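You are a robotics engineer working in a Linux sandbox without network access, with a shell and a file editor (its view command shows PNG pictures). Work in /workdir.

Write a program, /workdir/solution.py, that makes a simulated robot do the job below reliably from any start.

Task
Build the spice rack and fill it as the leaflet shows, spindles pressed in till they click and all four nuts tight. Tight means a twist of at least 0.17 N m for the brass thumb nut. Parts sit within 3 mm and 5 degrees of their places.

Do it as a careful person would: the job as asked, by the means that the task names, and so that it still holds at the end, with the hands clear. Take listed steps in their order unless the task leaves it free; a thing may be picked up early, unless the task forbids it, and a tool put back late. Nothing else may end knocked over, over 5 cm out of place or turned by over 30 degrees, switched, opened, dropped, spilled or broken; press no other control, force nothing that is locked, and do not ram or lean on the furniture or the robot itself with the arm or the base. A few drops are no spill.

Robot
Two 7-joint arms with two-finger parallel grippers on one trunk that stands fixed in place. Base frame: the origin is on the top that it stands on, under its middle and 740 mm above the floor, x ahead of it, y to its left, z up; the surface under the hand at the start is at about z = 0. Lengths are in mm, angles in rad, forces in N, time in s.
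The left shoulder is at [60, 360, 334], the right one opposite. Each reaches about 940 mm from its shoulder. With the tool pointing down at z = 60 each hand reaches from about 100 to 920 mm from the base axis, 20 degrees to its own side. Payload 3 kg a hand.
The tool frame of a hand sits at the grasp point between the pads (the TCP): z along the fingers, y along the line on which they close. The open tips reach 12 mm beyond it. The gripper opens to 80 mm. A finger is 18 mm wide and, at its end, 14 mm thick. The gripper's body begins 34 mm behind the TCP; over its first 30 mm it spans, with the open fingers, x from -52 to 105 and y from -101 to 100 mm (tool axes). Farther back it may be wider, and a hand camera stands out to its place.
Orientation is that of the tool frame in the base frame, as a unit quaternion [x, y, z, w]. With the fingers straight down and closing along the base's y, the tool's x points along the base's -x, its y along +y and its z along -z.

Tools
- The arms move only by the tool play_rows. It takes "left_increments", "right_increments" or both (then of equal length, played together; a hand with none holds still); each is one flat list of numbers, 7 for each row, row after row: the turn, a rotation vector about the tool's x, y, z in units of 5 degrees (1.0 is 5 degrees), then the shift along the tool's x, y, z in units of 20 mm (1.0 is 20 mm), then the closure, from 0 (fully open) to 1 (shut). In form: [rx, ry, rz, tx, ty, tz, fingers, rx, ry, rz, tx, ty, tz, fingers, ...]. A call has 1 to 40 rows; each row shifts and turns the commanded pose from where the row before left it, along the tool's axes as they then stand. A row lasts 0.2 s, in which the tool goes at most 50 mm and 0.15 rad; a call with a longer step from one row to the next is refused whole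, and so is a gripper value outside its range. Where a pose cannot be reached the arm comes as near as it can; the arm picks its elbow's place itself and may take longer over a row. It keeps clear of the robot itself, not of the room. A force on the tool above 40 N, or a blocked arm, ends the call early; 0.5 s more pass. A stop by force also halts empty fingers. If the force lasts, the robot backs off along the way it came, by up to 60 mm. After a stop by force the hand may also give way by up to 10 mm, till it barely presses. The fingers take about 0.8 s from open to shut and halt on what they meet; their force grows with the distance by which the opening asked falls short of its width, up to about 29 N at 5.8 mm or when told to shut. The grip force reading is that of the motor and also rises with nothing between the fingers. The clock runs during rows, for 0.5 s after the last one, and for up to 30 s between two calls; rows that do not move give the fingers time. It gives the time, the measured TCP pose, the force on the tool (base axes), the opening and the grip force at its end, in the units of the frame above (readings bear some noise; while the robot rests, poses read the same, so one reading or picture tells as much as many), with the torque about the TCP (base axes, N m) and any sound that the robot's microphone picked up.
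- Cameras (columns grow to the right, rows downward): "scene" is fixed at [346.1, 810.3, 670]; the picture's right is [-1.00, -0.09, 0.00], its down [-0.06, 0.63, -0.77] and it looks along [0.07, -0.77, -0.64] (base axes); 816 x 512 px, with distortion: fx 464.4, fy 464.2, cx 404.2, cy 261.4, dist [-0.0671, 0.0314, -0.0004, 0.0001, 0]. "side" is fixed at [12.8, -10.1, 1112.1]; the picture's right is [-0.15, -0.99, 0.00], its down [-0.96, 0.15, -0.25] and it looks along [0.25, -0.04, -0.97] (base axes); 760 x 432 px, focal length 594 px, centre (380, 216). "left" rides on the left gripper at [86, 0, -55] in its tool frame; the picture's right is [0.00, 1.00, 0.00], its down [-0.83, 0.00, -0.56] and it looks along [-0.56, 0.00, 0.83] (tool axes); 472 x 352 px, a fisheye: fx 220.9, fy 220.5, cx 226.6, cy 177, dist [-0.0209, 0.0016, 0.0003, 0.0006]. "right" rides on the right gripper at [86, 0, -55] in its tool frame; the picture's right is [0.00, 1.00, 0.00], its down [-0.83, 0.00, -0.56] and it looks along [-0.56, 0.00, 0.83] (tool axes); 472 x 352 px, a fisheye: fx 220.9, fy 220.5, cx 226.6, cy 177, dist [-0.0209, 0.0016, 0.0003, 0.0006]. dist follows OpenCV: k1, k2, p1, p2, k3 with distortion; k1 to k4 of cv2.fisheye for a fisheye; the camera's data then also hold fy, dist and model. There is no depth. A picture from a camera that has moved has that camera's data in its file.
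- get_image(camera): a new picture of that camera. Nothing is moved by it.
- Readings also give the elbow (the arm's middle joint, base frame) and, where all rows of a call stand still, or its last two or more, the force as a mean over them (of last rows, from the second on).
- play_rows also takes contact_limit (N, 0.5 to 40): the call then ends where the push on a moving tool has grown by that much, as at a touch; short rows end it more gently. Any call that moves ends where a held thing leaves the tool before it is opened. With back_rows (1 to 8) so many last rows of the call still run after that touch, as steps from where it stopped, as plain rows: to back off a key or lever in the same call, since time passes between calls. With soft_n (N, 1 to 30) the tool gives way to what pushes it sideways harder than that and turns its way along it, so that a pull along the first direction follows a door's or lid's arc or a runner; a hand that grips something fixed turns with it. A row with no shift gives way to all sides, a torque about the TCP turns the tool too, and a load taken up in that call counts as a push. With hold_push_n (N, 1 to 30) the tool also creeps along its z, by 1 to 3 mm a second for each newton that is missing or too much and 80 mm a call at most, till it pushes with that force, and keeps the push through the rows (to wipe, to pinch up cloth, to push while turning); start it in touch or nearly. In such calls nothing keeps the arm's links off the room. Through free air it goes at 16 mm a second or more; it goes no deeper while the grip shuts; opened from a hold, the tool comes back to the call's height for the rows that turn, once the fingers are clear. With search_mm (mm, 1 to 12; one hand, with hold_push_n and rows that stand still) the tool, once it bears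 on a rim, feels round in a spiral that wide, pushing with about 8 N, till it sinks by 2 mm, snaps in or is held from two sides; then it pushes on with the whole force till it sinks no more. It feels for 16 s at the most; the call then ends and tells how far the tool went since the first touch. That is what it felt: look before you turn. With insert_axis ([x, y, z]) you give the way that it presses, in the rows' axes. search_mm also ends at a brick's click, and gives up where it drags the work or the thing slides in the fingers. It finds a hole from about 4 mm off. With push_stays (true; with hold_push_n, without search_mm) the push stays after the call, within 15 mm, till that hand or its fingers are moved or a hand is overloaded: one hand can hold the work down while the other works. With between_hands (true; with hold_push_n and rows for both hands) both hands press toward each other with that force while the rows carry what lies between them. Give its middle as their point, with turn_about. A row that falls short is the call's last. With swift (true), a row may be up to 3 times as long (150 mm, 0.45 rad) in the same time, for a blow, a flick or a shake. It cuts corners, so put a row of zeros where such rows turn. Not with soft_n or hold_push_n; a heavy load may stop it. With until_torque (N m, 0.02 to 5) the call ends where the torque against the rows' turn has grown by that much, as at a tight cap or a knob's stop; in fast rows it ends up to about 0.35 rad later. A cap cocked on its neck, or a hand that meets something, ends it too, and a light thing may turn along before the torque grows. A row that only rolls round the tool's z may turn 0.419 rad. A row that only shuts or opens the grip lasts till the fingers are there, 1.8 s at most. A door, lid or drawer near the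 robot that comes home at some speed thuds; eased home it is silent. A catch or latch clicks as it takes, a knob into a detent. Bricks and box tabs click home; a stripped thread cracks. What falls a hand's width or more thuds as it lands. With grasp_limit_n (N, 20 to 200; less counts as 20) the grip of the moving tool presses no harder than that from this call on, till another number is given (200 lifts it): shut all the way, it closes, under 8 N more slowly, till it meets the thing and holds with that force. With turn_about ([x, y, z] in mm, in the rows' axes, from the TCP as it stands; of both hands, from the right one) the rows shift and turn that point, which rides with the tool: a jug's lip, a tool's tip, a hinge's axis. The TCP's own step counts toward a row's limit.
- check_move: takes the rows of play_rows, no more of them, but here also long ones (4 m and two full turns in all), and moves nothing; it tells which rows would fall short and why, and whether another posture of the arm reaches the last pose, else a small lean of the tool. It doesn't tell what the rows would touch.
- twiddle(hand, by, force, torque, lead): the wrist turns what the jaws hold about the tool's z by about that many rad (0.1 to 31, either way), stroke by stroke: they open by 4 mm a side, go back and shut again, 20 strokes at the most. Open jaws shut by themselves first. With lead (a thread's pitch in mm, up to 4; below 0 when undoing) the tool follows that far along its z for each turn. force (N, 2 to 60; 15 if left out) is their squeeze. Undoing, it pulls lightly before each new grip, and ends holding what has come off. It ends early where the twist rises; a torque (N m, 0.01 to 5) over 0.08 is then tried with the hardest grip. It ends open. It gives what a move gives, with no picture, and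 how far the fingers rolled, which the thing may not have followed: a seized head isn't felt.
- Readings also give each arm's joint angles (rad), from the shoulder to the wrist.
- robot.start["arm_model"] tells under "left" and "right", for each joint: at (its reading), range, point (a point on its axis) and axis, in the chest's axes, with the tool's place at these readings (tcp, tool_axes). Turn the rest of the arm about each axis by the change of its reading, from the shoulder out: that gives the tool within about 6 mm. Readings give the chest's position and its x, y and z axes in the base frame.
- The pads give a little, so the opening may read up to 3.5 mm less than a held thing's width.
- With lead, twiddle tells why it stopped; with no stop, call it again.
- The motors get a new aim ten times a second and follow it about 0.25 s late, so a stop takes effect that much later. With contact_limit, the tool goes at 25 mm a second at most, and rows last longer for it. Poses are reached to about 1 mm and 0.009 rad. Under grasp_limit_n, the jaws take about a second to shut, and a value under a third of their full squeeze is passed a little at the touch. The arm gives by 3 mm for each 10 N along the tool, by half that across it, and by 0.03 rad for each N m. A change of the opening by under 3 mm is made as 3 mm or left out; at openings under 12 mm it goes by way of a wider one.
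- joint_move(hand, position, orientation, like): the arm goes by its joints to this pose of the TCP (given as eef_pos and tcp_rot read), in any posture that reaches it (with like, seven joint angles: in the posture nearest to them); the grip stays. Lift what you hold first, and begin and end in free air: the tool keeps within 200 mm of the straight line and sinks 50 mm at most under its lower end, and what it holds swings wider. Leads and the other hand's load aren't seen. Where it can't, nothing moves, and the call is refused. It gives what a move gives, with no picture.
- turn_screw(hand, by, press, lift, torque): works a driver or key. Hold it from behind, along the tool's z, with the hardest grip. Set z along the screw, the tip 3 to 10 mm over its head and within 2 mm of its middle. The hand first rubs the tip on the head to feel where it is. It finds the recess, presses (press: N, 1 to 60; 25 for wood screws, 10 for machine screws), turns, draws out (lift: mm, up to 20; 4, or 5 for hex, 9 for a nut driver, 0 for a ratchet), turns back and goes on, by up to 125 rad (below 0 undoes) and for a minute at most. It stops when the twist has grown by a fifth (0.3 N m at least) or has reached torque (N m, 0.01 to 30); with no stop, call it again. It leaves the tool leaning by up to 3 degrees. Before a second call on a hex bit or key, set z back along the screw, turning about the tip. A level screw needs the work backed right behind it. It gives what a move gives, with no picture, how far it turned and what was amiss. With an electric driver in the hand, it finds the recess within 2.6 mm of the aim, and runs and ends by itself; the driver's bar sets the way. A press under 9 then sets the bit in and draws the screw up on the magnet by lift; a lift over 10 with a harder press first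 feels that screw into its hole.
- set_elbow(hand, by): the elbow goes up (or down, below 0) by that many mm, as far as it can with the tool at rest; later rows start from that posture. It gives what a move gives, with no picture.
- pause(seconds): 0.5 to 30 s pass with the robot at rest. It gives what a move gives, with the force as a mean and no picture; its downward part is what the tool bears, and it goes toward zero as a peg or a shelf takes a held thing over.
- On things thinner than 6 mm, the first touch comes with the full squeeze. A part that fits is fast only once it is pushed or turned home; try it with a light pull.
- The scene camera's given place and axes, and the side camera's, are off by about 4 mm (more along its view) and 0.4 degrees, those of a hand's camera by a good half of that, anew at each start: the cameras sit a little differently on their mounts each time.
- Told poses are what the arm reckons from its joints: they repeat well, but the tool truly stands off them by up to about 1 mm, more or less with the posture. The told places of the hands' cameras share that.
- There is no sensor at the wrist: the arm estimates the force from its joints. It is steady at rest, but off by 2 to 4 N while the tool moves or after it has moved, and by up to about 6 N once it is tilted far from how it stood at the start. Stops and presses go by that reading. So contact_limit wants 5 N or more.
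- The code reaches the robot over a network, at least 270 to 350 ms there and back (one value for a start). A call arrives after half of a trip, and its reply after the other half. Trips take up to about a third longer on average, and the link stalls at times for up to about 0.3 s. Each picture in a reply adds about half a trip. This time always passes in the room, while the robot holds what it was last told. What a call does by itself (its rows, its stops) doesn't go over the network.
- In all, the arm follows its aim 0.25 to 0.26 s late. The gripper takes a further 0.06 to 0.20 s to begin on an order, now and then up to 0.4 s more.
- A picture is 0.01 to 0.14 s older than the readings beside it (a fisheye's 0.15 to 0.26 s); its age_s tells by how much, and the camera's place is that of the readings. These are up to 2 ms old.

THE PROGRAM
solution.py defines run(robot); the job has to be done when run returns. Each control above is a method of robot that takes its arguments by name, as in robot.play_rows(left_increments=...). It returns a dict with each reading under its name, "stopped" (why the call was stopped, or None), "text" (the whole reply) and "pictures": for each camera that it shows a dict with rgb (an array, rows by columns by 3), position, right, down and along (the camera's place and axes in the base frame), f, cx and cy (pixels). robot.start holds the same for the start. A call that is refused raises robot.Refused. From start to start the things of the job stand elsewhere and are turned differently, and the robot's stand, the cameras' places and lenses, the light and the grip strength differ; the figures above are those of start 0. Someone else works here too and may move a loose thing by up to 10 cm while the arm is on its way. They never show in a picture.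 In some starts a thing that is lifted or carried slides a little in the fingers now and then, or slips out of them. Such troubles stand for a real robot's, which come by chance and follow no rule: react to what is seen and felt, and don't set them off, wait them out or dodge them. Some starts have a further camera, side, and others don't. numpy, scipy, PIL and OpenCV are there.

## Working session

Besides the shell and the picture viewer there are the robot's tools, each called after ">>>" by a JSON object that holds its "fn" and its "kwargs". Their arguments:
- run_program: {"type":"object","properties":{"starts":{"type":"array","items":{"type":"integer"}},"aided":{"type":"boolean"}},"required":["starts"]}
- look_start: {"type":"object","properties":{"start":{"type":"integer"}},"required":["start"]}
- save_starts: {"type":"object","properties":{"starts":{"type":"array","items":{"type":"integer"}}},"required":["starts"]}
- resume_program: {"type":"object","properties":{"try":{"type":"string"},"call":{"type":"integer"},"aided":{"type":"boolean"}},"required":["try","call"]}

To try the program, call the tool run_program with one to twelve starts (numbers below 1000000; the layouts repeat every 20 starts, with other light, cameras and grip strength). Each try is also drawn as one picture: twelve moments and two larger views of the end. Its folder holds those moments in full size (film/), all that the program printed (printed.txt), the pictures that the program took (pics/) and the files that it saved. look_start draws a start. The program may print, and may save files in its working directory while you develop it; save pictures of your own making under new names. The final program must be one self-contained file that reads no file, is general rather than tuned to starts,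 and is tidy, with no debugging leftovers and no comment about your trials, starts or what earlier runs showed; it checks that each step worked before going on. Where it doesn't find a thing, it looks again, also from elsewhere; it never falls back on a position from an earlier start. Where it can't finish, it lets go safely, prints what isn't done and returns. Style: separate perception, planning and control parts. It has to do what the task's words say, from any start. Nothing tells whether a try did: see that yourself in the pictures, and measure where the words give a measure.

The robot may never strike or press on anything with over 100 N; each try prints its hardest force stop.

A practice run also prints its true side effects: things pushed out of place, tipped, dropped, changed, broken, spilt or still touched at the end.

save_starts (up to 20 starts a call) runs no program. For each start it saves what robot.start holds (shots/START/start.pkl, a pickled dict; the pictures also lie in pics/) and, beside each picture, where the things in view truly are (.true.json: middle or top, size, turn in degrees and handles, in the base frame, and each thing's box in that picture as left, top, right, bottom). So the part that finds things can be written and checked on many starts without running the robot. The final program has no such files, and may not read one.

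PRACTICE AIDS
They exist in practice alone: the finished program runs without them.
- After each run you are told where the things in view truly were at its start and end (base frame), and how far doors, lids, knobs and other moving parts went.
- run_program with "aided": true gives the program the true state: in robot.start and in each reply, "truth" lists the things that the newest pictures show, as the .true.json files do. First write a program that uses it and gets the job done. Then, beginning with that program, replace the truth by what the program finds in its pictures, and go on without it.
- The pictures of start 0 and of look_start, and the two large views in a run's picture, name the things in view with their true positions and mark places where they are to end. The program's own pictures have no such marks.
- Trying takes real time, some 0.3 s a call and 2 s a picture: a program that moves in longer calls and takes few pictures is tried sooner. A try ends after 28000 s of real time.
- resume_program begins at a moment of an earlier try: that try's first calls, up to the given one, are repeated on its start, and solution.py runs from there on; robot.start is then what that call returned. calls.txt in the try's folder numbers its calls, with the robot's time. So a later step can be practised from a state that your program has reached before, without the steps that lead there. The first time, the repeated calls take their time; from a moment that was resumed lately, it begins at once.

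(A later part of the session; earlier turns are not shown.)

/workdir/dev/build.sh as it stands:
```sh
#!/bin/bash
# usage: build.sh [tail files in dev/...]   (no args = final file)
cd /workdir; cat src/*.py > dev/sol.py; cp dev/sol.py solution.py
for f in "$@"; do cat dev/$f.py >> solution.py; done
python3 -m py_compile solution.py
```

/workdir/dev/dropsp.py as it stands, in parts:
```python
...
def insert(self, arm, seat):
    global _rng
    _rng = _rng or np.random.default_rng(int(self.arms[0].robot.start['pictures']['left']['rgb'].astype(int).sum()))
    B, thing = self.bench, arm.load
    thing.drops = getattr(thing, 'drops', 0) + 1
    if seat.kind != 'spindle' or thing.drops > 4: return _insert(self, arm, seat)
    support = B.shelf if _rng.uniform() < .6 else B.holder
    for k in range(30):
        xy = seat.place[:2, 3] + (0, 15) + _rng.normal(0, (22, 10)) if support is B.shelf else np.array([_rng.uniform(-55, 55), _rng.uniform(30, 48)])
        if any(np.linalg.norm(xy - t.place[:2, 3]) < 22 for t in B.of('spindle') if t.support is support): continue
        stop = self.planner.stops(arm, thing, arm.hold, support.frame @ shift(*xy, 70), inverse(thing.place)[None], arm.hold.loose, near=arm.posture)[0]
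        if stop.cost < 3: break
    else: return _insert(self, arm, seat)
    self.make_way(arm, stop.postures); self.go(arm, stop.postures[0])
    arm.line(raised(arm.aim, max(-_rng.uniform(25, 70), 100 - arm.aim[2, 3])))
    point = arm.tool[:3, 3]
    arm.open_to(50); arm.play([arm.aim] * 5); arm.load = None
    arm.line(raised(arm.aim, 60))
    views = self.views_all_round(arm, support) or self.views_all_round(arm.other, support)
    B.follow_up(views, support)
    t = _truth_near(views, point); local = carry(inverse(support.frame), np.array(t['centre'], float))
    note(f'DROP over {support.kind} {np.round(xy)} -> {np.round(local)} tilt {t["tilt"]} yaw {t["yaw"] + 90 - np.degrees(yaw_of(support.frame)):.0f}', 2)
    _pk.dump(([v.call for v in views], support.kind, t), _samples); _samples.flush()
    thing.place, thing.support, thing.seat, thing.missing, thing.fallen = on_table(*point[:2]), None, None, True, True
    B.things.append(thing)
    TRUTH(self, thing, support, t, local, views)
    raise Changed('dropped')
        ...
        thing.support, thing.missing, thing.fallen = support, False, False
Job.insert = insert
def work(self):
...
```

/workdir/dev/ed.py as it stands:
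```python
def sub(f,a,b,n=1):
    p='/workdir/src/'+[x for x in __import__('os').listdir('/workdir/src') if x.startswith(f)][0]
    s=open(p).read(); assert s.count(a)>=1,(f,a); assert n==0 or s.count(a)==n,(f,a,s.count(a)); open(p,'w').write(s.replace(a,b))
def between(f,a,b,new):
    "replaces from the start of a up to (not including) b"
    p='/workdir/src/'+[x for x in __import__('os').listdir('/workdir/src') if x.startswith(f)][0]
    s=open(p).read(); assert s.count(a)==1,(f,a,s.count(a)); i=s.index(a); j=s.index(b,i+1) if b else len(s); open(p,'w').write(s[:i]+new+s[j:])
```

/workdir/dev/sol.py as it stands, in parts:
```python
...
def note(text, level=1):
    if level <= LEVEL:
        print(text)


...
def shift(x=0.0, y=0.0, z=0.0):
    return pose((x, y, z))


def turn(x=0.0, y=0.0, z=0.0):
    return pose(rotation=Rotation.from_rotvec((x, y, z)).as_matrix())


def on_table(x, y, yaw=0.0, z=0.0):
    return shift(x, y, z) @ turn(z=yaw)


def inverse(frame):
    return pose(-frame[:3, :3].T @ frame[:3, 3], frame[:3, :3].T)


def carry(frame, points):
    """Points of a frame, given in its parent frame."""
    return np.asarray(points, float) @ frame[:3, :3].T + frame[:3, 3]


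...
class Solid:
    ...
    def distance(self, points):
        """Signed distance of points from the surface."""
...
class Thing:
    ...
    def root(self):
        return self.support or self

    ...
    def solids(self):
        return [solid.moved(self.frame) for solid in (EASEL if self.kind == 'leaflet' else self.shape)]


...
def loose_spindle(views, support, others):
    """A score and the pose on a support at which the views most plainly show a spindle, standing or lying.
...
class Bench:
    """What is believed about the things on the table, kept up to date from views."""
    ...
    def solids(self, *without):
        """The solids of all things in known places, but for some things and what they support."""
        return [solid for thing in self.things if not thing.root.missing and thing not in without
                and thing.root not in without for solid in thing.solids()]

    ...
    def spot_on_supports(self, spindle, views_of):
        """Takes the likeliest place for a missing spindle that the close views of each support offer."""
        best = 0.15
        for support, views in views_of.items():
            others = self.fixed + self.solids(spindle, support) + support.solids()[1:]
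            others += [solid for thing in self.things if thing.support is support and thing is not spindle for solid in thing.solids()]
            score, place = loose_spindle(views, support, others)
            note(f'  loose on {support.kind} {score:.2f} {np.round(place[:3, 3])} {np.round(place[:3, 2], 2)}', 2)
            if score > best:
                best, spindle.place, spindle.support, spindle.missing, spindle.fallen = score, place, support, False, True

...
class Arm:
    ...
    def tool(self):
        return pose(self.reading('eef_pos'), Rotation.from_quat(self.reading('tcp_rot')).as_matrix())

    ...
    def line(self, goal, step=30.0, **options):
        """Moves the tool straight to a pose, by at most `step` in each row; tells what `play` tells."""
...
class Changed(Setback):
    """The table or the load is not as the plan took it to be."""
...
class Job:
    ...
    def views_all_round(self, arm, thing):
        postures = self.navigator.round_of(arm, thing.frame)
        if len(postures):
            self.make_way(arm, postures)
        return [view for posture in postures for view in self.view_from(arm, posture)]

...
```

```bash
cd /workdir/dev; python3 - <<'E'
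from ed import *
sub('c2','''            others = self.fixed + self.solids(spindle, support) + support.solids()[1:]
            others += [solid for thing in self.things if thing.support is support and thing is not spindle for solid in thing.solids()]
            score, place = loose_spindle(views, support, others)
''','''            others = [solid for thing in self.things if not thing.root.missing for solid in thing.solids()[thing is support:]]
            score, place = loose_spindle(views, support, self.fixed + others)
''')
s=open('dropsp.py').read()
a=s.index("    views = self.views_all_round(arm, support) or"); b=s.index("Job.insert = insert")
s=s[:a]+'''    note(f'DROP over {support.kind} {np.round(xy)}', 2)
    thing.place, thing.support, thing.seat, thing.missing, thing.fallen = on_table(*point[:2]), None, None, True, True
    B.things.append(thing)
    raise Changed('dropped')
_spot_on = Bench.spot_on_supports
def spot_on(self, spindle, views_of):
    _spot_on(self, spindle, views_of)
    for support, views in views_of.items():
        T = {tuple(t['centre']): t for v in views for t in v.truth or [] if 'spindle' in t['name']}
        note(f'  TRUE on {support.kind} ' + str([(np.round(carry(inverse(support.frame), np.array(c, float))).astype(int).tolist(), t['tilt']) for c, t in T.items() if support.solids()[0].distance(np.array(c, float)) < 60]), 2)
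    if not spindle.missing: note(f'  TAKEN {spindle.support.kind} {np.round((spindle.place @ shift(z=34))[:3, 3])}', 2)
Bench.spot_on_supports = spot_on
'''+s[b:]
s=s.replace("thing.drops > 4","thing.drops > 2").replace("max(-_rng.uniform(25, 70), 100 - arm.aim[2, 3])","max(-_rng.uniform(0, 50), 100 - arm.aim[2, 3])").replace("    point = arm.tool[:3, 3]\n","    with suppress(Setback): arm.line(arm.aim @ turn(y=_rng.uniform(-.2, .2)))\n    point = arm.tool[:3, 3]\n").replace("< .6 else","< .75 else")
open('dropsp.py','w').write(s)
E
./build.sh devlog dropsp
```

```text
(no output)
```

>>> {"fn": "run_program", "kwargs": {"starts": [100,105,107,108,112,115,117,118], "aided": true}}

```text
start 100: the program ran to its end; ended at 1810 s after 905 calls; force stops 2, the hardest at 40 N; side effects: none; picture: runs/032_start100/film.png
truly, at the start (base frame, mm): rack shelf board middle [252.0, -32.0, 45.0], turned -9.0 degrees; end board middle [245.0, 220.0, 25.0], turned 98.0 degrees; end board middle [356.0, -181.0, 25.0], turned -16.0 degrees; bored rail middle [462.0, 411.0, 5.0], turned -168.0 degrees; grooved rail middle [365.0, 300.0, 5.0], turned 14.0 degrees; back board middle [288.0, -383.0, 46.0], turned 13.0 degrees; paprika jar middle [472.0, -439.0, 46.0], turned -28.0 degrees; turmeric jar middle [189.0, 154.0, 46.0], turned 121.0 degrees; oregano jar middle [384.0, -507.0, 46.0], turned 46.0 degrees; pepper jar middle [411.0, -283.0, 46.0], turned -167.0 degrees; gallery spindle middle [228.0, -348.0, 40.0], turned -77.0 degrees; gallery spindle middle [277.0, -336.0, 40.0], turned -77.0 degrees; gallery spindle middle [325.0, -325.0, 40.0], turned -77.0 degrees; brass thumb nut middle [365.0, 77.0, 9.0], turned 70.0 degrees;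 brass thumb nut middle [433.0, 57.0, 9.0], turned -80.0 degrees; brass thumb nut middle [195.0, 93.0, 9.0], turned 92.0 degrees
truly, at the end (base frame, mm): rack shelf board middle [262.0, -37.0, 45.0], turned -98.0 degrees; end board middle [245.0, 220.0, 25.0], turned 98.0 degrees; end board middle [356.0, -181.0, 25.0], turned -16.0 degrees; bored rail middle [462.0, 411.0, 5.0], turned -168.0 degrees; grooved rail middle [365.0, 300.0, 5.0], turned 14.0 degrees; back board middle [299.0, -43.0, 42.0], turned 82.0 degrees; paprika jar middle [472.0, -439.0, 46.0], turned -28.0 degrees; turmeric jar middle [189.0, 154.0, 46.0], turned 121.0 degrees; oregano jar middle [384.0, -507.0, 46.0], turned 46.0 degrees; pepper jar middle [411.0, -283.0, 46.0], turned -167.0 degrees; gallery spindle middle [248.0, -71.0, 22.0], turned 135.0 degrees; gallery spindle middle [232.0, 24.0, 42.0], turned 17.0 degrees; gallery spindle middle [224.0, -31.0, 42.0], turned 175.0 degrees; brass thumb nut middle [365.0, 77.0, 9.0], turned 70.0 degrees; brass thumb nut middle [433.0, 57.0, 9.0], turned -80.0 degrees; brass thumb nut middle [195.0, 93.0, 9.0], turned 92.0 degrees
[894] GAVE UP spindle: the left arm finds no way
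Not done: spindle, end board, end board, grooved rail, bored rail, nut, nut, nut, nut, red jar, yellow jar, green jar, black jar
calls 905 sim 1810 real 1090 cpu 233

start 105: the program ran to its end; ended at 2786 s after 1413 calls; force stops 1, the hardest at 42 N; side effects: none; picture: runs/032_start105/film.png
truly, at the start (base frame, mm): rack shelf board middle [304.0, -175.0, 45.0], turned 91.0 degrees; end board middle [219.0, 65.0, 25.0], turned -4.0 degrees; end board middle [211.0, -658.0, 25.0], turned 65.0 degrees; bored rail middle [169.0, 200.0, 5.0], turned 2.0 degrees; grooved rail middle [463.0, 222.0, 5.0], turned -10.0 degrees; back board middle [365.0, -500.0, 46.0], turned 16.0 degrees; paprika jar middle [435.0, -293.0, 46.0], turned 48.0 degrees; turmeric jar middle [454.0, 82.0, 46.0], turned -27.0 degrees; oregano jar middle [196.0, -395.0, 46.0], turned -108.0 degrees; pepper jar middle [483.0, -92.0, 46.0], turned 116.0 degrees; gallery spindle middle [304.0, -467.0, 40.0], turned -74.0 degrees; gallery spindle middle [352.0, -454.0, 40.0], turned -74.0 degrees; gallery spindle middle [400.0, -440.0, 40.0], turned -74.0 degrees; brass thumb nut middle [326.0, 96.0, 9.0], turned 74.0 degrees; brass thumb nut middle [368.0, 42.0, 9.0], turned 121.0 degrees; brass thumb nut middle [64.0, 112.0, 9.0], turned 78.0 degrees
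truly, at the end (base frame, mm): rack shelf board middle [342.0, -103.0, 45.0], turned 93.0 degrees; end board middle [219.0, 65.0, 25.0], turned -4.0 degrees; end board middle [211.0, -658.0, 25.0], turned 65.0 degrees; bored rail middle [169.0, 200.0, 5.0], turned 2.0 degrees; grooved rail middle [463.0, 222.0, 5.0], turned -10.0 degrees; back board middle [303.0, -105.0, 42.0], turned 93.0 degrees; paprika jar middle [435.0, -293.0, 46.0], turned 48.0 degrees; turmeric jar middle [162.0, -62.0, 46.0], turned 109.0 degrees; oregano jar middle [196.0, -395.0, 46.0], turned -108.0 degrees; pepper jar middle [483.0, -92.0, 46.0], turned 116.0 degrees; gallery spindle middle [377.0, -45.0, 42.0], turned 37.0 degrees; gallery spindle middle [355.0, -143.0, 23.0], turned 94.0 degrees; gallery spindle middle [354.0, -199.0, 22.0], turned 37.0 degrees; brass thumb nut middle [326.0, 96.0, 9.0], turned 74.0 degrees; brass thumb nut middle [368.0, 64.0, 9.0], turned 89.0 degrees; brass thumb nut middle [64.0, 112.0, 9.0], turned 78.0 degrees
[393] GAVE UP spindle: no hand gets the spindle to its place
[1196] GAVE UP spindle: the jaws did not close on the spindle
Not done: spindle, spindle, end board, end board, grooved rail, bored rail, nut, nut, nut, nut, red jar, yellow jar, green jar, black jar
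calls 1413 sim 2786 real 1609 cpu 373

start 107: the program ran to its end; ended at 1537 s after 772 calls; force stops 0; side effects: none; picture: runs/032_start107/film.png
truly, at the start (base frame, mm): rack shelf board middle [269.0, 144.0, 45.0], turned -92.0 degrees; end board middle [380.0, 255.0, 25.0], turned -144.0 degrees; end board middle [98.0, 85.0, 25.0], turned -44.0 degrees; bored rail middle [526.0, 432.0, 5.0], turned 16.0 degrees; grooved rail middle [334.0, 575.0, 5.0], turned 170.0 degrees; back board middle [414.0, -118.0, 46.0], turned 30.0 degrees; paprika jar middle [318.0, -274.0, 46.0], turned 84.0 degrees; turmeric jar middle [521.0, 327.0, 46.0], turned 128.0 degrees; oregano jar middle [509.0, -245.0, 46.0], turned 140.0 degrees; pepper jar middle [215.0, -160.0, 46.0], turned 117.0 degrees; gallery spindle middle [347.0, -101.0, 40.0], turned -60.0 degrees; gallery spindle middle [390.0, -76.0, 40.0], turned -60.0 degrees; gallery spindle middle [434.0, -51.0, 40.0], turned -60.0 degrees; brass thumb nut middle [172.0, 240.0, 9.0], turned -52.0 degrees; brass thumb nut middle [321.0, 427.0, 9.0], turned 14.0 degrees; brass thumb nut middle [381.0, 108.0, 9.0], turned 127.0 degrees
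truly, at the end (base frame, mm): rack shelf board middle [279.0, 90.0, 45.0], turned -92.0 degrees; end board middle [380.0, 255.0, 25.0], turned -144.0 degrees; end board middle [98.0, 85.0, 25.0], turned -44.0 degrees; bored rail middle [526.0, 432.0, 5.0], turned 16.0 degrees; grooved rail middle [334.0, 575.0, 5.0], turned 170.0 degrees; back board middle [317.0, 88.0, 42.0], turned 88.0 degrees; paprika jar middle [318.0, -274.0, 46.0], turned 84.0 degrees; turmeric jar middle [521.0, 327.0, 46.0], turned 128.0 degrees; oregano jar middle [509.0, -245.0, 46.0], turned 140.0 degrees; pepper jar middle [215.0, -160.0, 46.0], turned 117.0 degrees; gallery spindle middle [239.0, 36.0, 42.0], turned -100.0 degrees; gallery spindle middle [244.0, 148.0, 42.0], turned -24.0 degrees; gallery spindle middle [279.0, 21.0, 23.0], turned -19.0 degrees; brass thumb nut middle [172.0, 240.0, 9.0], turned -52.0 degrees; brass thumb nut middle [321.0, 427.0, 9.0], turned 14.0 degrees; brass thumb nut middle [381.0, 108.0, 9.0], turned 127.0 degrees
[417] GAVE UP spindle: no hand gets the spindle to its place
Not done: spindle, end board, end board, grooved rail, bored rail, nut, nut, nut, nut, red jar, yellow jar, green jar, black jar
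calls 772 sim 1536 real 890 cpu 158

start 108: the program ran to its end; ended at 1568 s after 753 calls; force stops 0; side effects: none; picture: runs/032_start108/film.png
truly, at the start (base frame, mm): rack shelf board middle [307.0, -143.0, 45.0], turned -97.0 degrees; end board middle [177.0, -103.0, 25.0], turned 133.0 degrees; end board middle [247.0, -399.0, 25.0], turned 165.0 degrees; bored rail middle [268.0, 168.0, 5.0], turned 2.0 degrees; grooved rail middle [310.0, 317.0, 5.0], turned 172.0 degrees; back board middle [428.0, -478.0, 46.0], turned 12.0 degrees; paprika jar middle [102.0, -617.0, 46.0], turned 56.0 degrees; turmeric jar middle [437.0, -91.0, 46.0], turned 157.0 degrees; oregano jar middle [185.0, -528.0, 46.0], turned 84.0 degrees; pepper jar middle [348.0, -350.0, 46.0], turned 70.0 degrees; gallery spindle middle [369.0, -441.0, 40.0], turned -78.0 degrees; gallery spindle middle [418.0, -431.0, 40.0], turned -78.0 degrees; gallery spindle middle [467.0, -420.0, 40.0], turned -78.0 degrees; brass thumb nut middle [315.0, 58.0, 9.0], turned 28.0 degrees; brass thumb nut middle [359.0, 104.0, 9.0], turned 11.0 degrees; brass thumb nut middle [259.0, 89.0, 9.0], turned 72.0 degrees
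truly, at the end (base frame, mm): rack shelf board middle [343.0, -120.0, 45.0], turned -83.0 degrees; end board middle [156.0, -131.0, 25.0], turned 135.0 degrees; end board middle [247.0, -399.0, 25.0], turned 165.0 degrees; bored rail middle [268.0, 168.0, 5.0], turned 2.0 degrees; grooved rail middle [310.0, 317.0, 5.0], turned 172.0 degrees; back board middle [380.0, -115.0, 42.0], turned 97.0 degrees; paprika jar middle [102.0, -617.0, 46.0], turned 56.0 degrees; turmeric jar middle [437.0, -91.0, 46.0], turned 157.0 degrees; oregano jar middle [185.0, -528.0, 46.0], turned 84.0 degrees; pepper jar middle [348.0, -350.0, 46.0], turned 70.0 degrees; gallery spindle middle [312.0, -180.0, 42.0], turned -21.0 degrees; gallery spindle middle [305.0, -124.0, 42.0], turned 78.0 degrees; gallery spindle middle [298.0, -69.0, 42.0], turned 168.0 degrees; brass thumb nut middle [315.0, 58.0, 9.0], turned 28.0 degrees; brass thumb nut middle [359.0, 104.0, 9.0], turned 11.0 degrees; brass thumb nut middle [259.0, 89.0, 9.0], turned 72.0 degrees
Not done: end board, end board, grooved rail, bored rail, nut, nut, nut, nut, red jar, yellow jar, green jar, black jar
calls 753 sim 1568 real 1023 cpu 217

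start 112: the program ran to its end; ended at 2200 s after 1085 calls; force stops 0; side effects: none; picture: runs/032_start112/film.png
truly, at the start (base frame, mm): rack shelf board middle [288.0, 40.0, 45.0], turned -90.0 degrees; end board middle [285.0, 238.0, 25.0], turned -117.0 degrees; end board middle [420.0, -11.0, 25.0], turned -97.0 degrees; bored rail middle [340.0, 399.0, 5.0], turned -2.0 degrees; grooved rail middle [337.0, 510.0, 5.0], turned -17.0 degrees; back board middle [379.0, -265.0, 46.0], turned 33.0 degrees; paprika jar middle [211.0, -249.0, 46.0], turned -89.0 degrees; turmeric jar middle [121.0, 91.0, 46.0], turned -156.0 degrees; oregano jar middle [193.0, -418.0, 46.0], turned -134.0 degrees; pepper jar middle [433.0, 103.0, 46.0], turned -3.0 degrees; gallery spindle middle [311.0, -252.0, 40.0], turned -57.0 degrees; gallery spindle middle [353.0, -225.0, 40.0], turned -57.0 degrees; gallery spindle middle [395.0, -197.0, 40.0], turned -57.0 degrees; brass thumb nut middle [395.0, 180.0, 9.0], turned -48.0 degrees; brass thumb nut middle [78.0, 229.0, 9.0], turned -154.0 degrees; brass thumb nut middle [281.0, 344.0, 9.0], turned 15.0 degrees
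truly, at the end (base frame, mm): rack shelf board middle [290.0, 33.0, 45.0], turned -87.0 degrees; end board middle [285.0, 238.0, 25.0], turned -117.0 degrees; end board middle [420.0, -11.0, 25.0], turned -97.0 degrees; bored rail middle [340.0, 399.0, 5.0], turned -2.0 degrees; grooved rail middle [337.0, 510.0, 5.0], turned -17.0 degrees; back board middle [328.0, 35.0, 42.0], turned -87.0 degrees; paprika jar middle [211.0, -249.0, 46.0], turned -89.0 degrees; turmeric jar middle [121.0, 91.0, 46.0], turned -156.0 degrees; oregano jar middle [193.0, -418.0, 46.0], turned -134.0 degrees; pepper jar middle [433.0, 103.0, 46.0], turned -3.0 degrees; gallery spindle middle [286.0, 101.0, 23.0], turned 177.0 degrees; gallery spindle middle [254.0, -25.0, 42.0], turned -121.0 degrees; gallery spindle middle [249.0, 87.0, 42.0], turned -103.0 degrees; brass thumb nut middle [395.0, 180.0, 9.0], turned -48.0 degrees; brass thumb nut middle [78.0, 229.0, 9.0], turned -154.0 degrees; brass thumb nut middle [281.0, 344.0, 9.0], turned 15.0 degrees
[703] GAVE UP spindle: no hand gets the spindle to its place
Not done: spindle, end board, end board, grooved rail, bored rail, nut, nut, nut, nut, red jar, yellow jar, green jar, black jar
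calls 1085 sim 2200 real 1178 cpu 200

start 115: the program ran to its end; ended at 1899 s after 956 calls; force stops 0; side effects: none; picture: runs/032_start115/film.png
truly, at the start (base frame, mm): rack shelf board middle [314.0, 48.0, 45.0], turned -85.0 degrees; end board middle [168.0, 78.0, 25.0], turned -127.0 degrees; end board middle [415.0, -437.0, 25.0], turned 33.0 degrees; bored rail middle [314.0, 359.0, 5.0], turned 1.0 degrees; grooved rail middle [355.0, 424.0, 5.0], turned -170.0 degrees; back board middle [274.0, -297.0, 46.0], turned -21.0 degrees; paprika jar middle [472.0, -56.0, 46.0], turned 30.0 degrees; turmeric jar middle [467.0, 37.0, 46.0], turned -3.0 degrees; oregano jar middle [149.0, -43.0, 46.0], turned 149.0 degrees; pepper jar middle [286.0, -437.0, 46.0], turned 171.0 degrees; gallery spindle middle [244.0, -234.0, 40.0], turned -111.0 degrees; gallery spindle middle [291.0, -252.0, 40.0], turned -111.0 degrees; gallery spindle middle [338.0, -270.0, 40.0], turned -111.0 degrees; brass thumb nut middle [331.0, 285.0, 9.0], turned -131.0 degrees; brass thumb nut middle [475.0, 311.0, 9.0], turned -37.0 degrees; brass thumb nut middle [399.0, 305.0, 9.0], turned 170.0 degrees
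truly, at the end (base frame, mm): rack shelf board middle [312.0, 51.0, 45.0], turned -86.0 degrees; end board middle [168.0, 78.0, 25.0], turned -127.0 degrees; end board middle [415.0, -437.0, 25.0], turned 33.0 degrees; bored rail middle [314.0, 359.0, 5.0], turned 1.0 degrees; grooved rail middle [355.0, 424.0, 5.0], turned -170.0 degrees; back board middle [375.0, 56.0, 20.0], turned 94.0 degrees; paprika jar middle [472.0, -56.0, 46.0], turned 30.0 degrees; turmeric jar middle [467.0, 37.0, 46.0], turned -3.0 degrees; oregano jar middle [149.0, -43.0, 46.0], turned 149.0 degrees; pepper jar middle [286.0, -437.0, 46.0], turned 171.0 degrees; gallery spindle middle [308.0, 73.0, 23.0], turned 165.0 degrees; gallery spindle middle [270.0, 105.0, 42.0], turned -15.0 degrees; gallery spindle middle [288.0, 112.0, 25.0], turned -19.0 degrees; brass thumb nut middle [331.0, 285.0, 9.0], turned -131.0 degrees; brass thumb nut middle [475.0, 311.0, 9.0], turned -37.0 degrees; brass thumb nut middle [399.0, 305.0, 9.0], turned 170.0 degrees
[637] GAVE UP spindle: no hand gets the spindle to its place
[949] GAVE UP spindle: no hand gets the spindle to its place
Not done: spindle, spindle, end board, end board, grooved rail, bored rail, nut, nut, nut, nut, red jar, yellow jar, green jar, black jar
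calls 956 sim 1898 real 1061 cpu 214

start 117: the program ran to its end; ended at 1179 s after 539 calls; force stops 1, the hardest at 40 N; side effects: none; picture: runs/032_start117/film.png
truly, at the start (base frame, mm): rack shelf board middle [364.0, -205.0, 45.0], turned 19.0 degrees; end board middle [190.0, 137.0, 25.0], turned 162.0 degrees; end board middle [344.0, -344.0, 25.0], turned -79.0 degrees; bored rail middle [421.0, 97.0, 5.0], turned -176.0 degrees; grooved rail middle [415.0, 237.0, 5.0], turned -3.0 degrees; back board middle [354.0, -504.0, 46.0], turned 5.0 degrees; paprika jar middle [99.0, -182.0, 46.0], turned 18.0 degrees; turmeric jar middle [282.0, -37.0, 46.0], turned 14.0 degrees; oregano jar middle [352.0, -619.0, 46.0], turned 164.0 degrees; pepper jar middle [448.0, -374.0, 46.0], turned 28.0 degrees; gallery spindle middle [300.0, -460.0, 40.0], turned -85.0 degrees; gallery spindle middle [350.0, -456.0, 40.0], turned -85.0 degrees; gallery spindle middle [400.0, -452.0, 40.0], turned -85.0 degrees; brass thumb nut middle [157.0, -13.0, 9.0], turned 47.0 degrees; brass thumb nut middle [395.0, 331.0, 9.0], turned 135.0 degrees; brass thumb nut middle [449.0, -3.0, 9.0], turned -101.0 degrees
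truly, at the end (base frame, mm): rack shelf board middle [321.0, -179.0, 45.0], turned -26.0 degrees; end board middle [190.0, 137.0, 25.0], turned 162.0 degrees; end board middle [343.0, -310.0, 25.0], turned -120.0 degrees; bored rail middle [421.0, 97.0, 5.0], turned -176.0 degrees; grooved rail middle [415.0, 237.0, 5.0], turned -3.0 degrees; back board middle [337.0, -145.0, 42.0], turned -26.0 degrees; paprika jar middle [99.0, -182.0, 46.0], turned 18.0 degrees; turmeric jar middle [282.0, -37.0, 46.0], turned 14.0 degrees; oregano jar middle [352.0, -619.0, 46.0], turned 164.0 degrees; pepper jar middle [448.0, -374.0, 46.0], turned 28.0 degrees; gallery spindle middle [254.0, -189.0, 42.0], turned -134.0 degrees; gallery spindle middle [304.0, -214.0, 42.0], turned 142.0 degrees; gallery spindle middle [281.0, -263.0, 7.0], turned 120.0 degrees; brass thumb nut middle [157.0, -13.0, 9.0], turned 47.0 degrees; brass thumb nut middle [395.0, 331.0, 9.0], turned 135.0 degrees; brass thumb nut middle [449.0, -3.0, 9.0], turned -101.0 degrees
[532] GAVE UP spindle: no hand gets the spindle to its place
Not done: spindle, end board, end board, grooved rail, bored rail, nut, nut, nut, nut, red jar, yellow jar, green jar, black jar
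calls 539 sim 1179 real 1013 cpu 328

start 118: the program ran to its end; ended at 1658 s after 806 calls; force stops 0; side effects: none; picture: runs/032_start118/film.png
truly, at the start (base frame, mm): rack shelf board middle [243.0, 167.0, 45.0], turned 93.0 degrees; end board middle [353.0, 388.0, 25.0], turned 142.0 degrees; end board middle [122.0, -214.0, 25.0], turned -71.0 degrees; bored rail middle [229.0, 563.0, 5.0], turned -3.0 degrees; grooved rail middle [367.0, 494.0, 5.0], turned 0.0 degrees; back board middle [297.0, -168.0, 46.0], turned -37.0 degrees; paprika jar middle [248.0, -309.0, 46.0], turned -113.0 degrees; turmeric jar middle [359.0, 240.0, 46.0], turned 12.0 degrees; oregano jar middle [349.0, 2.0, 46.0], turned 106.0 degrees; pepper jar middle [81.0, -89.0, 46.0], turned 65.0 degrees; gallery spindle middle [286.0, -100.0, 40.0], turned -127.0 degrees; gallery spindle middle [326.0, -130.0, 40.0], turned -127.0 degrees; gallery spindle middle [366.0, -160.0, 40.0], turned -127.0 degrees; brass thumb nut middle [232.0, 629.0, 9.0], turned 95.0 degrees; brass thumb nut middle [106.0, 81.0, 9.0], turned 142.0 degrees; brass thumb nut middle [352.0, 83.0, 9.0], turned -83.0 degrees
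truly, at the end (base frame, mm): rack shelf board middle [466.0, -341.0, 45.0], turned 168.0 degrees; end board middle [353.0, 388.0, 25.0], turned 142.0 degrees; end board middle [122.0, -214.0, 25.0], turned -71.0 degrees; bored rail middle [229.0, 563.0, 5.0], turned -3.0 degrees; grooved rail middle [367.0, 494.0, 5.0], turned 0.0 degrees; back board middle [458.0, -378.0, 42.0], turned 168.0 degrees; paprika jar middle [248.0, -309.0, 46.0], turned -113.0 degrees; turmeric jar middle [359.0, 240.0, 46.0], turned 12.0 degrees; oregano jar middle [349.0, 2.0, 46.0], turned 106.0 degrees; pepper jar middle [81.0, -89.0, 46.0], turned 65.0 degrees; gallery spindle middle [455.0, -329.0, 25.0], turned 38.0 degrees; gallery spindle middle [474.0, -304.0, 42.0], turned 172.0 degrees; gallery spindle middle [530.0, -355.0, 23.0], turned -103.0 degrees; brass thumb nut middle [232.0, 629.0, 9.0], turned 95.0 degrees; brass thumb nut middle [106.0, 81.0, 9.0], turned 142.0 degrees; brass thumb nut middle [352.0, 83.0, 9.0], turned -83.0 degrees
[402] GAVE UP spindle: no hand gets the spindle to its place
[799] GAVE UP spindle: no hand gets the spindle to its place
Not done: spindle, spindle, end board, end board, grooved rail, bored rail, nut, nut, nut, nut, red jar, yellow jar, green jar, black jar
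calls 806 sim 1658 real 1000 cpu 197
```

```bash
cd /workdir; cat dev/nt.sh; for s in 100 105 107; do echo "== $s"; grep "DROP\|TRUE on\|TAKEN\|loose on\|SETBACK\|GAVE\|spindle by\|grip" runs/032_start$s/notes.txt | cut -c1-150 | head -60; done
```

```text
#!/bin/bash
# nt.sh RUN FROM TO [WIDTH] [keep spots]
grep -v "${5:-spot }" /workdir/runs/$1/notes.txt | awk -F'[][ ]' -v a=$2 -v b=$3 '$2>=a && $2<=b' | sed 's/the commanded pose is now the measured one//; s/(the readings are from after the stop)//; s/approached as far as the arm can//; s/(1 is at the shoulder)//; s/  */ /g; s/doubt \[[^]]*\]//; s/fingers rolled/rolled/' | cut -c1-${4:-170} | uniq
== 100
[57 135s]   grip 13.2 miss [-0.1  0.4  0.1]
[79 178s]   grip 8.6 miss [ 0.5  0.1 -0.3]
[92 203s] spindle by left cost 0.2 stance 0 tilt 0.0>0.0 x 0
[102 224s]   grip 12.8 miss [ 0.4  0.2 -1. ]
[110 238s] DROP over shelf [-41. -26.]
[110 238s] SETBACK dropped
[220 445s]   loose on shelf 0.28 [-56. -36.  24.] [-0.61  0.79  0.  ]
[220 445s]   loose on holder 0.18 [-39.  41.  16.] [0. 0. 1.]
[220 445s]   TRUE on shelf [([-75, -13, 23], 105)]
[220 445s]   TRUE on holder [([-50, 48, 40], 0), ([50, 48, 40], 0)]
[220 445s]   TAKEN shelf [-76.  -9.  25.]
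[220 445s] spindle by right cost 5.6 stance 1 tilt 0.0>0.0 x -7 to [464. 116.]
[231 474s]   grip 12.4 miss [ 0.6 -0.8 -1.2]
[239 489s] SETBACK the way down is not as planned
[250 511s] spindle by right cost 2.6 stance 1 tilt 0.8>0.8 x -10
[262 536s]   grip 12.4 miss [ 1.   0.5 -1. ]
[276 564s] spindle by left cost 0.1 stance 0 tilt 0.0>0.0 x 0
[288 588s]   grip 12.8 miss [-0.2 -0.  -0.2]
[296 602s] DROP over shelf [ 11. -42.]
[296 602s] SETBACK dropped
[404 801s]   loose on shelf 0.31 [ 34. -29.  24.] [0.87 0.5  0.  ]
[404 801s]   loose on holder 0.15 [-50.  49.  16.] [0. 0. 1.]
[404 801s]   TRUE on shelf [([-56, -38, 42], 0), ([61, -13, 25], 90)]
[404 801s]   TRUE on holder [([-50, 47, 40], 0)]
[404 801s]   TAKEN shelf [ 64. -12.  25.]
[404 801s] spindle by left cost 6.7 stance 1 tilt 0.4>0.4 x -9 to [464. 116.]
[419 839s]   grip 12.4 miss [ 0.9 -0.3 -0.6]
[432 865s] spindle by right cost 2.6 stance 1 tilt 0.8>0.8 x -10
[446 894s]   grip 12.6 miss [ 0.2  0.1 -0.8]
[454 910s] DROP over shelf [ 14. -35.]
[454 910s] SETBACK dropped
[482 953s] spindle by right cost 5.3 stance 1 tilt 0.1>0.1 x -8 to [464. 116.]
[494 1006s]   grip 12.4 miss [ 0.2  0.2 -1.1]
[507 1031s] spindle by right cost 2.6 stance 1 tilt 0.8>0.8 x -10
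[519 1056s]   grip 12.4 miss [ 0.1  0.  -0.7]
[533 1083s] spindle by left cost 1.1 stance 0 tilt 0.1>0.1 x 0
[549 1110s] SETBACK a pose was out of reach of the left arm
[549 1110s] spindle by left cost 1.5 stance 0 tilt 0.2>0.2 x 0
[558 1128s]   grip 12.8 miss [-0.3  0.3  0.4]
[572 1163s] DROP over shelf [ 45. -33.]
[572 1163s] SETBACK dropped
[683 1370s]   loose on shelf 0.26 [ 47. -31.  18.] [0. 0. 1.]
[683 1370s]   loose on holder 0.11 [ 77. -28.  22.] [-0.61  0.79  0.  ]
[683 1370s]   TRUE on shelf [([49, -32, 52], 0), ([-56, -38, 42], 0), ([0, -38, 42], 0)]
[683 1370s]   TRUE on holder []
[683 1370s]   TAKEN shelf [ 47. -31.  52.]
[683 1370s] spindle by left cost 0.1 stance 0 tilt 0.0>0.0 x 0
[695 1401s]   grip 12.6 miss [0.6 0.4 0.3]
[705 1419s] DROP over holder [32. 48.]
[705 1419s] SETBACK dropped
[817 1621s]   loose on shelf 0.19 [131. -42.  18.] [0. 0. 1.]
[817 1621s]   loose on holder 0.35 [96. 19. 22.] [-0.92  0.38  0.  ]
[817 1621s]   TRUE on shelf [([-56, -37, 42], 0), ([0, -38, 42], 0)]
[817 1621s]   TRUE on holder [([68, 30, 23], 90)]
[817 1621s]   TAKEN holder [65. 32. 23.]
[817 1621s] spindle by left cost 5.6 stance 1 tilt 0.1>0.1 x -8 to [464. 116.]
[833 1659s]   grip 12.4 miss [-0.1 -0.4 -1.4]
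[846 1684s] spindle by right cost 2.7 stance 1 tilt 0.8>0.8 x -10
[854 1699s] SETBACK the way down is not as planned
[854 1699s] spindle by left cost 9.4 stance 2 tilt 0.1>1.5 x 8
== 105
[55 131s]   grip 12.9 miss [-0.2 -0.5  0.7]
[78 178s]   grip 8.7 miss [-0.1  0.2  0.2]
[92 203s] spindle by right cost 0.5 stance 0 tilt 0.1>0.1 x 0
[101 221s]   grip 12.9 miss [0.8 0.1 0.2]
[110 236s] DROP over shelf [-21. -33.]
[110 236s] SETBACK dropped
[225 447s]   loose on shelf 0.32 [-36. -47.  24.] [-0.61  0.79  0.  ]
[225 447s]   loose on holder 0.20 [ 1. 46. 16.] [0. 0. 1.]
[225 447s]   TRUE on shelf [([-54, -24, 25], 90)]
[225 447s]   TRUE on holder [([-50, 48, 40], 0), ([0, 48, 40], 0)]
[225 447s]   TAKEN shelf [-57. -20.  25.]
[225 447s] spindle by left cost 6.0 stance 1 tilt 0.1>0.1 x -8 to [414. 160.]
[241 485s]   grip 12.3 miss [-0.   0.2 -1.1]
[254 510s] spindle by right cost 3.0 stance 1 tilt 0.8>0.8 x -10
[270 544s]   grip 12.3 miss [ 0.7 -0.1 -1.2]
[279 560s] DROP over shelf [-76. -20.]
[279 560s] SETBACK dropped
[393 773s]   loose on shelf 0.29 [-126.  -15.   24.] [0.97 0.26 0.  ]
[393 773s]   loose on holder 0.23 [ 1. 46. 16.] [0. 0. 1.]
[393 773s]   TRUE on shelf [([-95, -6, 22], 76)]
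[393 773s]   TRUE on holder [([-50, 48, 40], 0), ([0, 48, 40], 0)]
[393 773s]   TAKEN shelf [-93.  -6.  25.]
[393 773s] SETBACK no hand gets the spindle to its place
[393 773s] SETBACK no hand gets the spindle to its place
[393 773s] SETBACK no hand gets the spindle to its place
[393 773s] SETBACK no hand gets the spindle to its place
[393 773s] SETBACK no hand gets the spindle to its place
[393 773s] SETBACK no hand gets the spindle to its place
[393 773s] SETBACK no hand gets the spindle to its place
[393 773s] GAVE UP spindle: no hand gets the spindle to its place
[393 773s] spindle by right cost 1.0 stance 0 tilt 0.2>0.2 x 0
[401 817s]   grip 12.6 miss [-0.4  0.   0.3]
[409 829s] DROP over shelf [-19.  -9.]
[409 829s] SETBACK dropped
[523 1038s]   loose on shelf 0.30 [-7. -6. 24.] [-0.97  0.26  0.  ]
[523 1038s]   loose on holder 0.18 [-50.  49.  16.] [0. 0. 1.]
[523 1038s]   TRUE on shelf [([-41, 3, 22], 76), ([-95, -6, 22], 76)]
[523 1038s]   TRUE on holder [([-50, 48, 40], 0)]
[523 1038s]   TAKEN shelf [-40.   2.  25.]
[523 1038s] spindle by left cost 6.4 stance 1 tilt 0.4>0.4 x -9 to [160.  -6.]
[538 1081s]   grip 56.7
[538 1081s] SETBACK the jaws did not close on the spindle
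[654 1292s]   loose on shelf 0.30 [-4. -6. 24.] [-0.97  0.26  0.  ]
[654 1292s]   loose on holder 0.19 [-50.  49.  16.] [0. 0. 1.]
[654 1292s]   TRUE on shelf [([-39, 3, 22], 77), ([-95, -3, 22], 77)]
[654 1292s]   TRUE on holder [([-50, 48, 40], 0)]
[654 1292s]   TAKEN shelf [-37.   2.  25.]
[654 1292s] spindle by right cost 6.6 stance 1 tilt 0.4>0.4 x -9 to [160.  -6.]
[666 1326s]   grip 56.4
[666 1326s] SETBACK the jaws did not close on the spindle
[782 1536s]   loose on shelf 0.31 [-4. -6. 24.] [-0.97  0.26  0.  ]
[782 1536s]   loose on holder 0.18 [-50.  49.  16.] [0. 0. 1.]
[782 1536s]   TRUE on shelf [([-39, 3, 22], 77), ([-96, -4, 22], 77)]
[782 1536s]   TRUE on holder [([-50, 48, 40], 0)]
[782 1536s]   TAKEN shelf [-37.   2.  25.]
[782 1536s] spindle by left cost 6.8 stance 1 tilt 0.4>0.4 x -9 to [160.  -6.]
[797 1576s]   grip 56.4
[797 1576s] SETBACK the jaws did not close on the spindle
[910 1785s]   loose on shelf 0.32 [-10.  -4.  24.] [-0.97  0.26  0.  ]
[910 1785s]   loose on holder 0.19 [-50.  49.  16.] [0. 0. 1.]
== 107
[66 155s]   grip 12.9 miss [-0.4 -0.2  0.3]
[87 197s]   grip 8.6 miss [ 0.1 -0.7 -0.5]
[100 222s] spindle by right cost 0.1 stance 0 tilt 0.0>0.0 x 0
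[108 239s]   grip 12.9 miss [ 0.1 -0.3 -0.4]
[116 253s] DROP over shelf [-85. -16.]
[116 253s] SETBACK dropped
[145 301s] spindle by right cost 3.2 stance 2 tilt 0.1>0.1 x -8 to [514.  80.]
[160 340s]   grip 12.5 miss [-0.3  1.1 -1.4]
[173 365s] spindle by left cost 3.9 stance 2 tilt 0.7>0.9 x -10
[191 404s]   grip 12.5 miss [ 0.9  0.4 -1.1]
[202 423s] DROP over shelf [-66. -41.]
[202 423s] SETBACK dropped
[226 462s] spindle by left cost 4.8 stance 1 tilt 0.7>0.9 x -10
[236 482s] SETBACK the way down is not as planned
[236 482s] spindle by left cost 6.3 stance 2 tilt 0.4>0.4 x 9 to [514.  80.]
[247 506s]   grip 12.5 miss [-0.3 -0.3 -0.6]
[259 530s] spindle by left cost 3.9 stance 2 tilt 0.7>0.9 x -10
[273 557s]   grip 12.5 miss [ 0.6 -0.6 -1. ]
[287 585s] spindle by right cost 0.1 stance 0 tilt 0.0>0.0 x 0
[298 611s]   grip 12.9 miss [-0.2 -0.4 -0.4]
[306 623s] DROP over shelf [ 34. -20.]
[306 623s] SETBACK dropped
[417 834s]   loose on shelf 0.31 [99. -6. 24.] [-0.97  0.26  0.  ]
[417 834s]   loose on holder 0.18 [-50.  49.  16.] [0. 0. 1.]
[417 834s]   TRUE on shelf [([-56, -38, 42], 0), ([64, 5, 24], 106)]
[417 834s]   TRUE on holder [([-50, 48, 40], 0)]
[417 834s]   TAKEN shelf [66.  2. 25.]
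[417 834s] SETBACK no hand gets the spindle to its place
[417 834s] SETBACK no hand gets the spindle to its place
[417 834s] SETBACK no hand gets the spindle to its place
[417 834s] SETBACK no hand gets the spindle to its place
[417 834s] SETBACK no hand gets the spindle to its place
[417 834s] SETBACK no hand gets the spindle to its place
[417 834s] SETBACK no hand gets the spindle to its place
[417 834s] GAVE UP spindle: no hand gets the spindle to its place
[417 834s] spindle by right cost 0.1 stance 0 tilt 0.0>0.0 x 0
[425 875s]   grip 12.9 miss [ 0.  -0.4 -0.5]
[433 887s] DROP over shelf [ 55. -34.]
[433 887s] SETBACK dropped
[546 1099s]   loose on shelf 0.29 [ 37. -58.  24.] [0.71 0.71 0.  ]
[546 1099s]   loose on holder 0.12 [ 77. -28.  22.] [-0.61  0.79  0.  ]
[546 1099s]   TRUE on shelf [([63, -31, 25], 90), ([-56, -38, 42], 0), ([71, 6, 22], 103)]
[546 1099s]   TRUE on holder []
[546 1099s]   TAKEN shelf [ 61. -34.  25.]
[546 1099s] spindle by right cost 5.0 stance 1 tilt 0.4>0.4 x 9 to [514.  80.]
[560 1132s]   grip 12.5 miss [-0.7 -0.3 -0.4]
[571 1154s] spindle by right cost 4.1 stance 1 tilt 0.7>0.9 x -10
[584 1180s]   grip 12.5 miss [ 0.8 -0.7 -1. ]
[597 1206s] DROP over shelf [ 66. -17.]
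[597 1206s] SETBACK dropped
[709 1410s]   loose on shelf 0.31 [ 36. -47.  24.] [-0.26  0.97  0.  ]
[709 1410s]   loose on holder 0.12 [ 77. -28.  22.] [-0.61  0.79  0.  ]
[709 1410s]   TRUE on shelf [([28, -20, 24], 106), ([-56, -38, 42], 0), ([69, 3, 23], 104)]
[709 1410s]   TRUE on holder []
[709 1410s]   TAKEN shelf [ 27. -14.  25.]
[709 1410s] spindle by right cost 5.6 stance 1 tilt 0.2>0.2 x -9 to [514.  80.]
[721 1439s]   grip 12.1 miss [-0.5  0.1 -1.3]
[734 1463s] spindle by right cost 4.0 stance 1 tilt 0.7>0.9 x -10
[748 1489s]   grip 12.5 miss [ 0.6 -0.5 -1.3]
```

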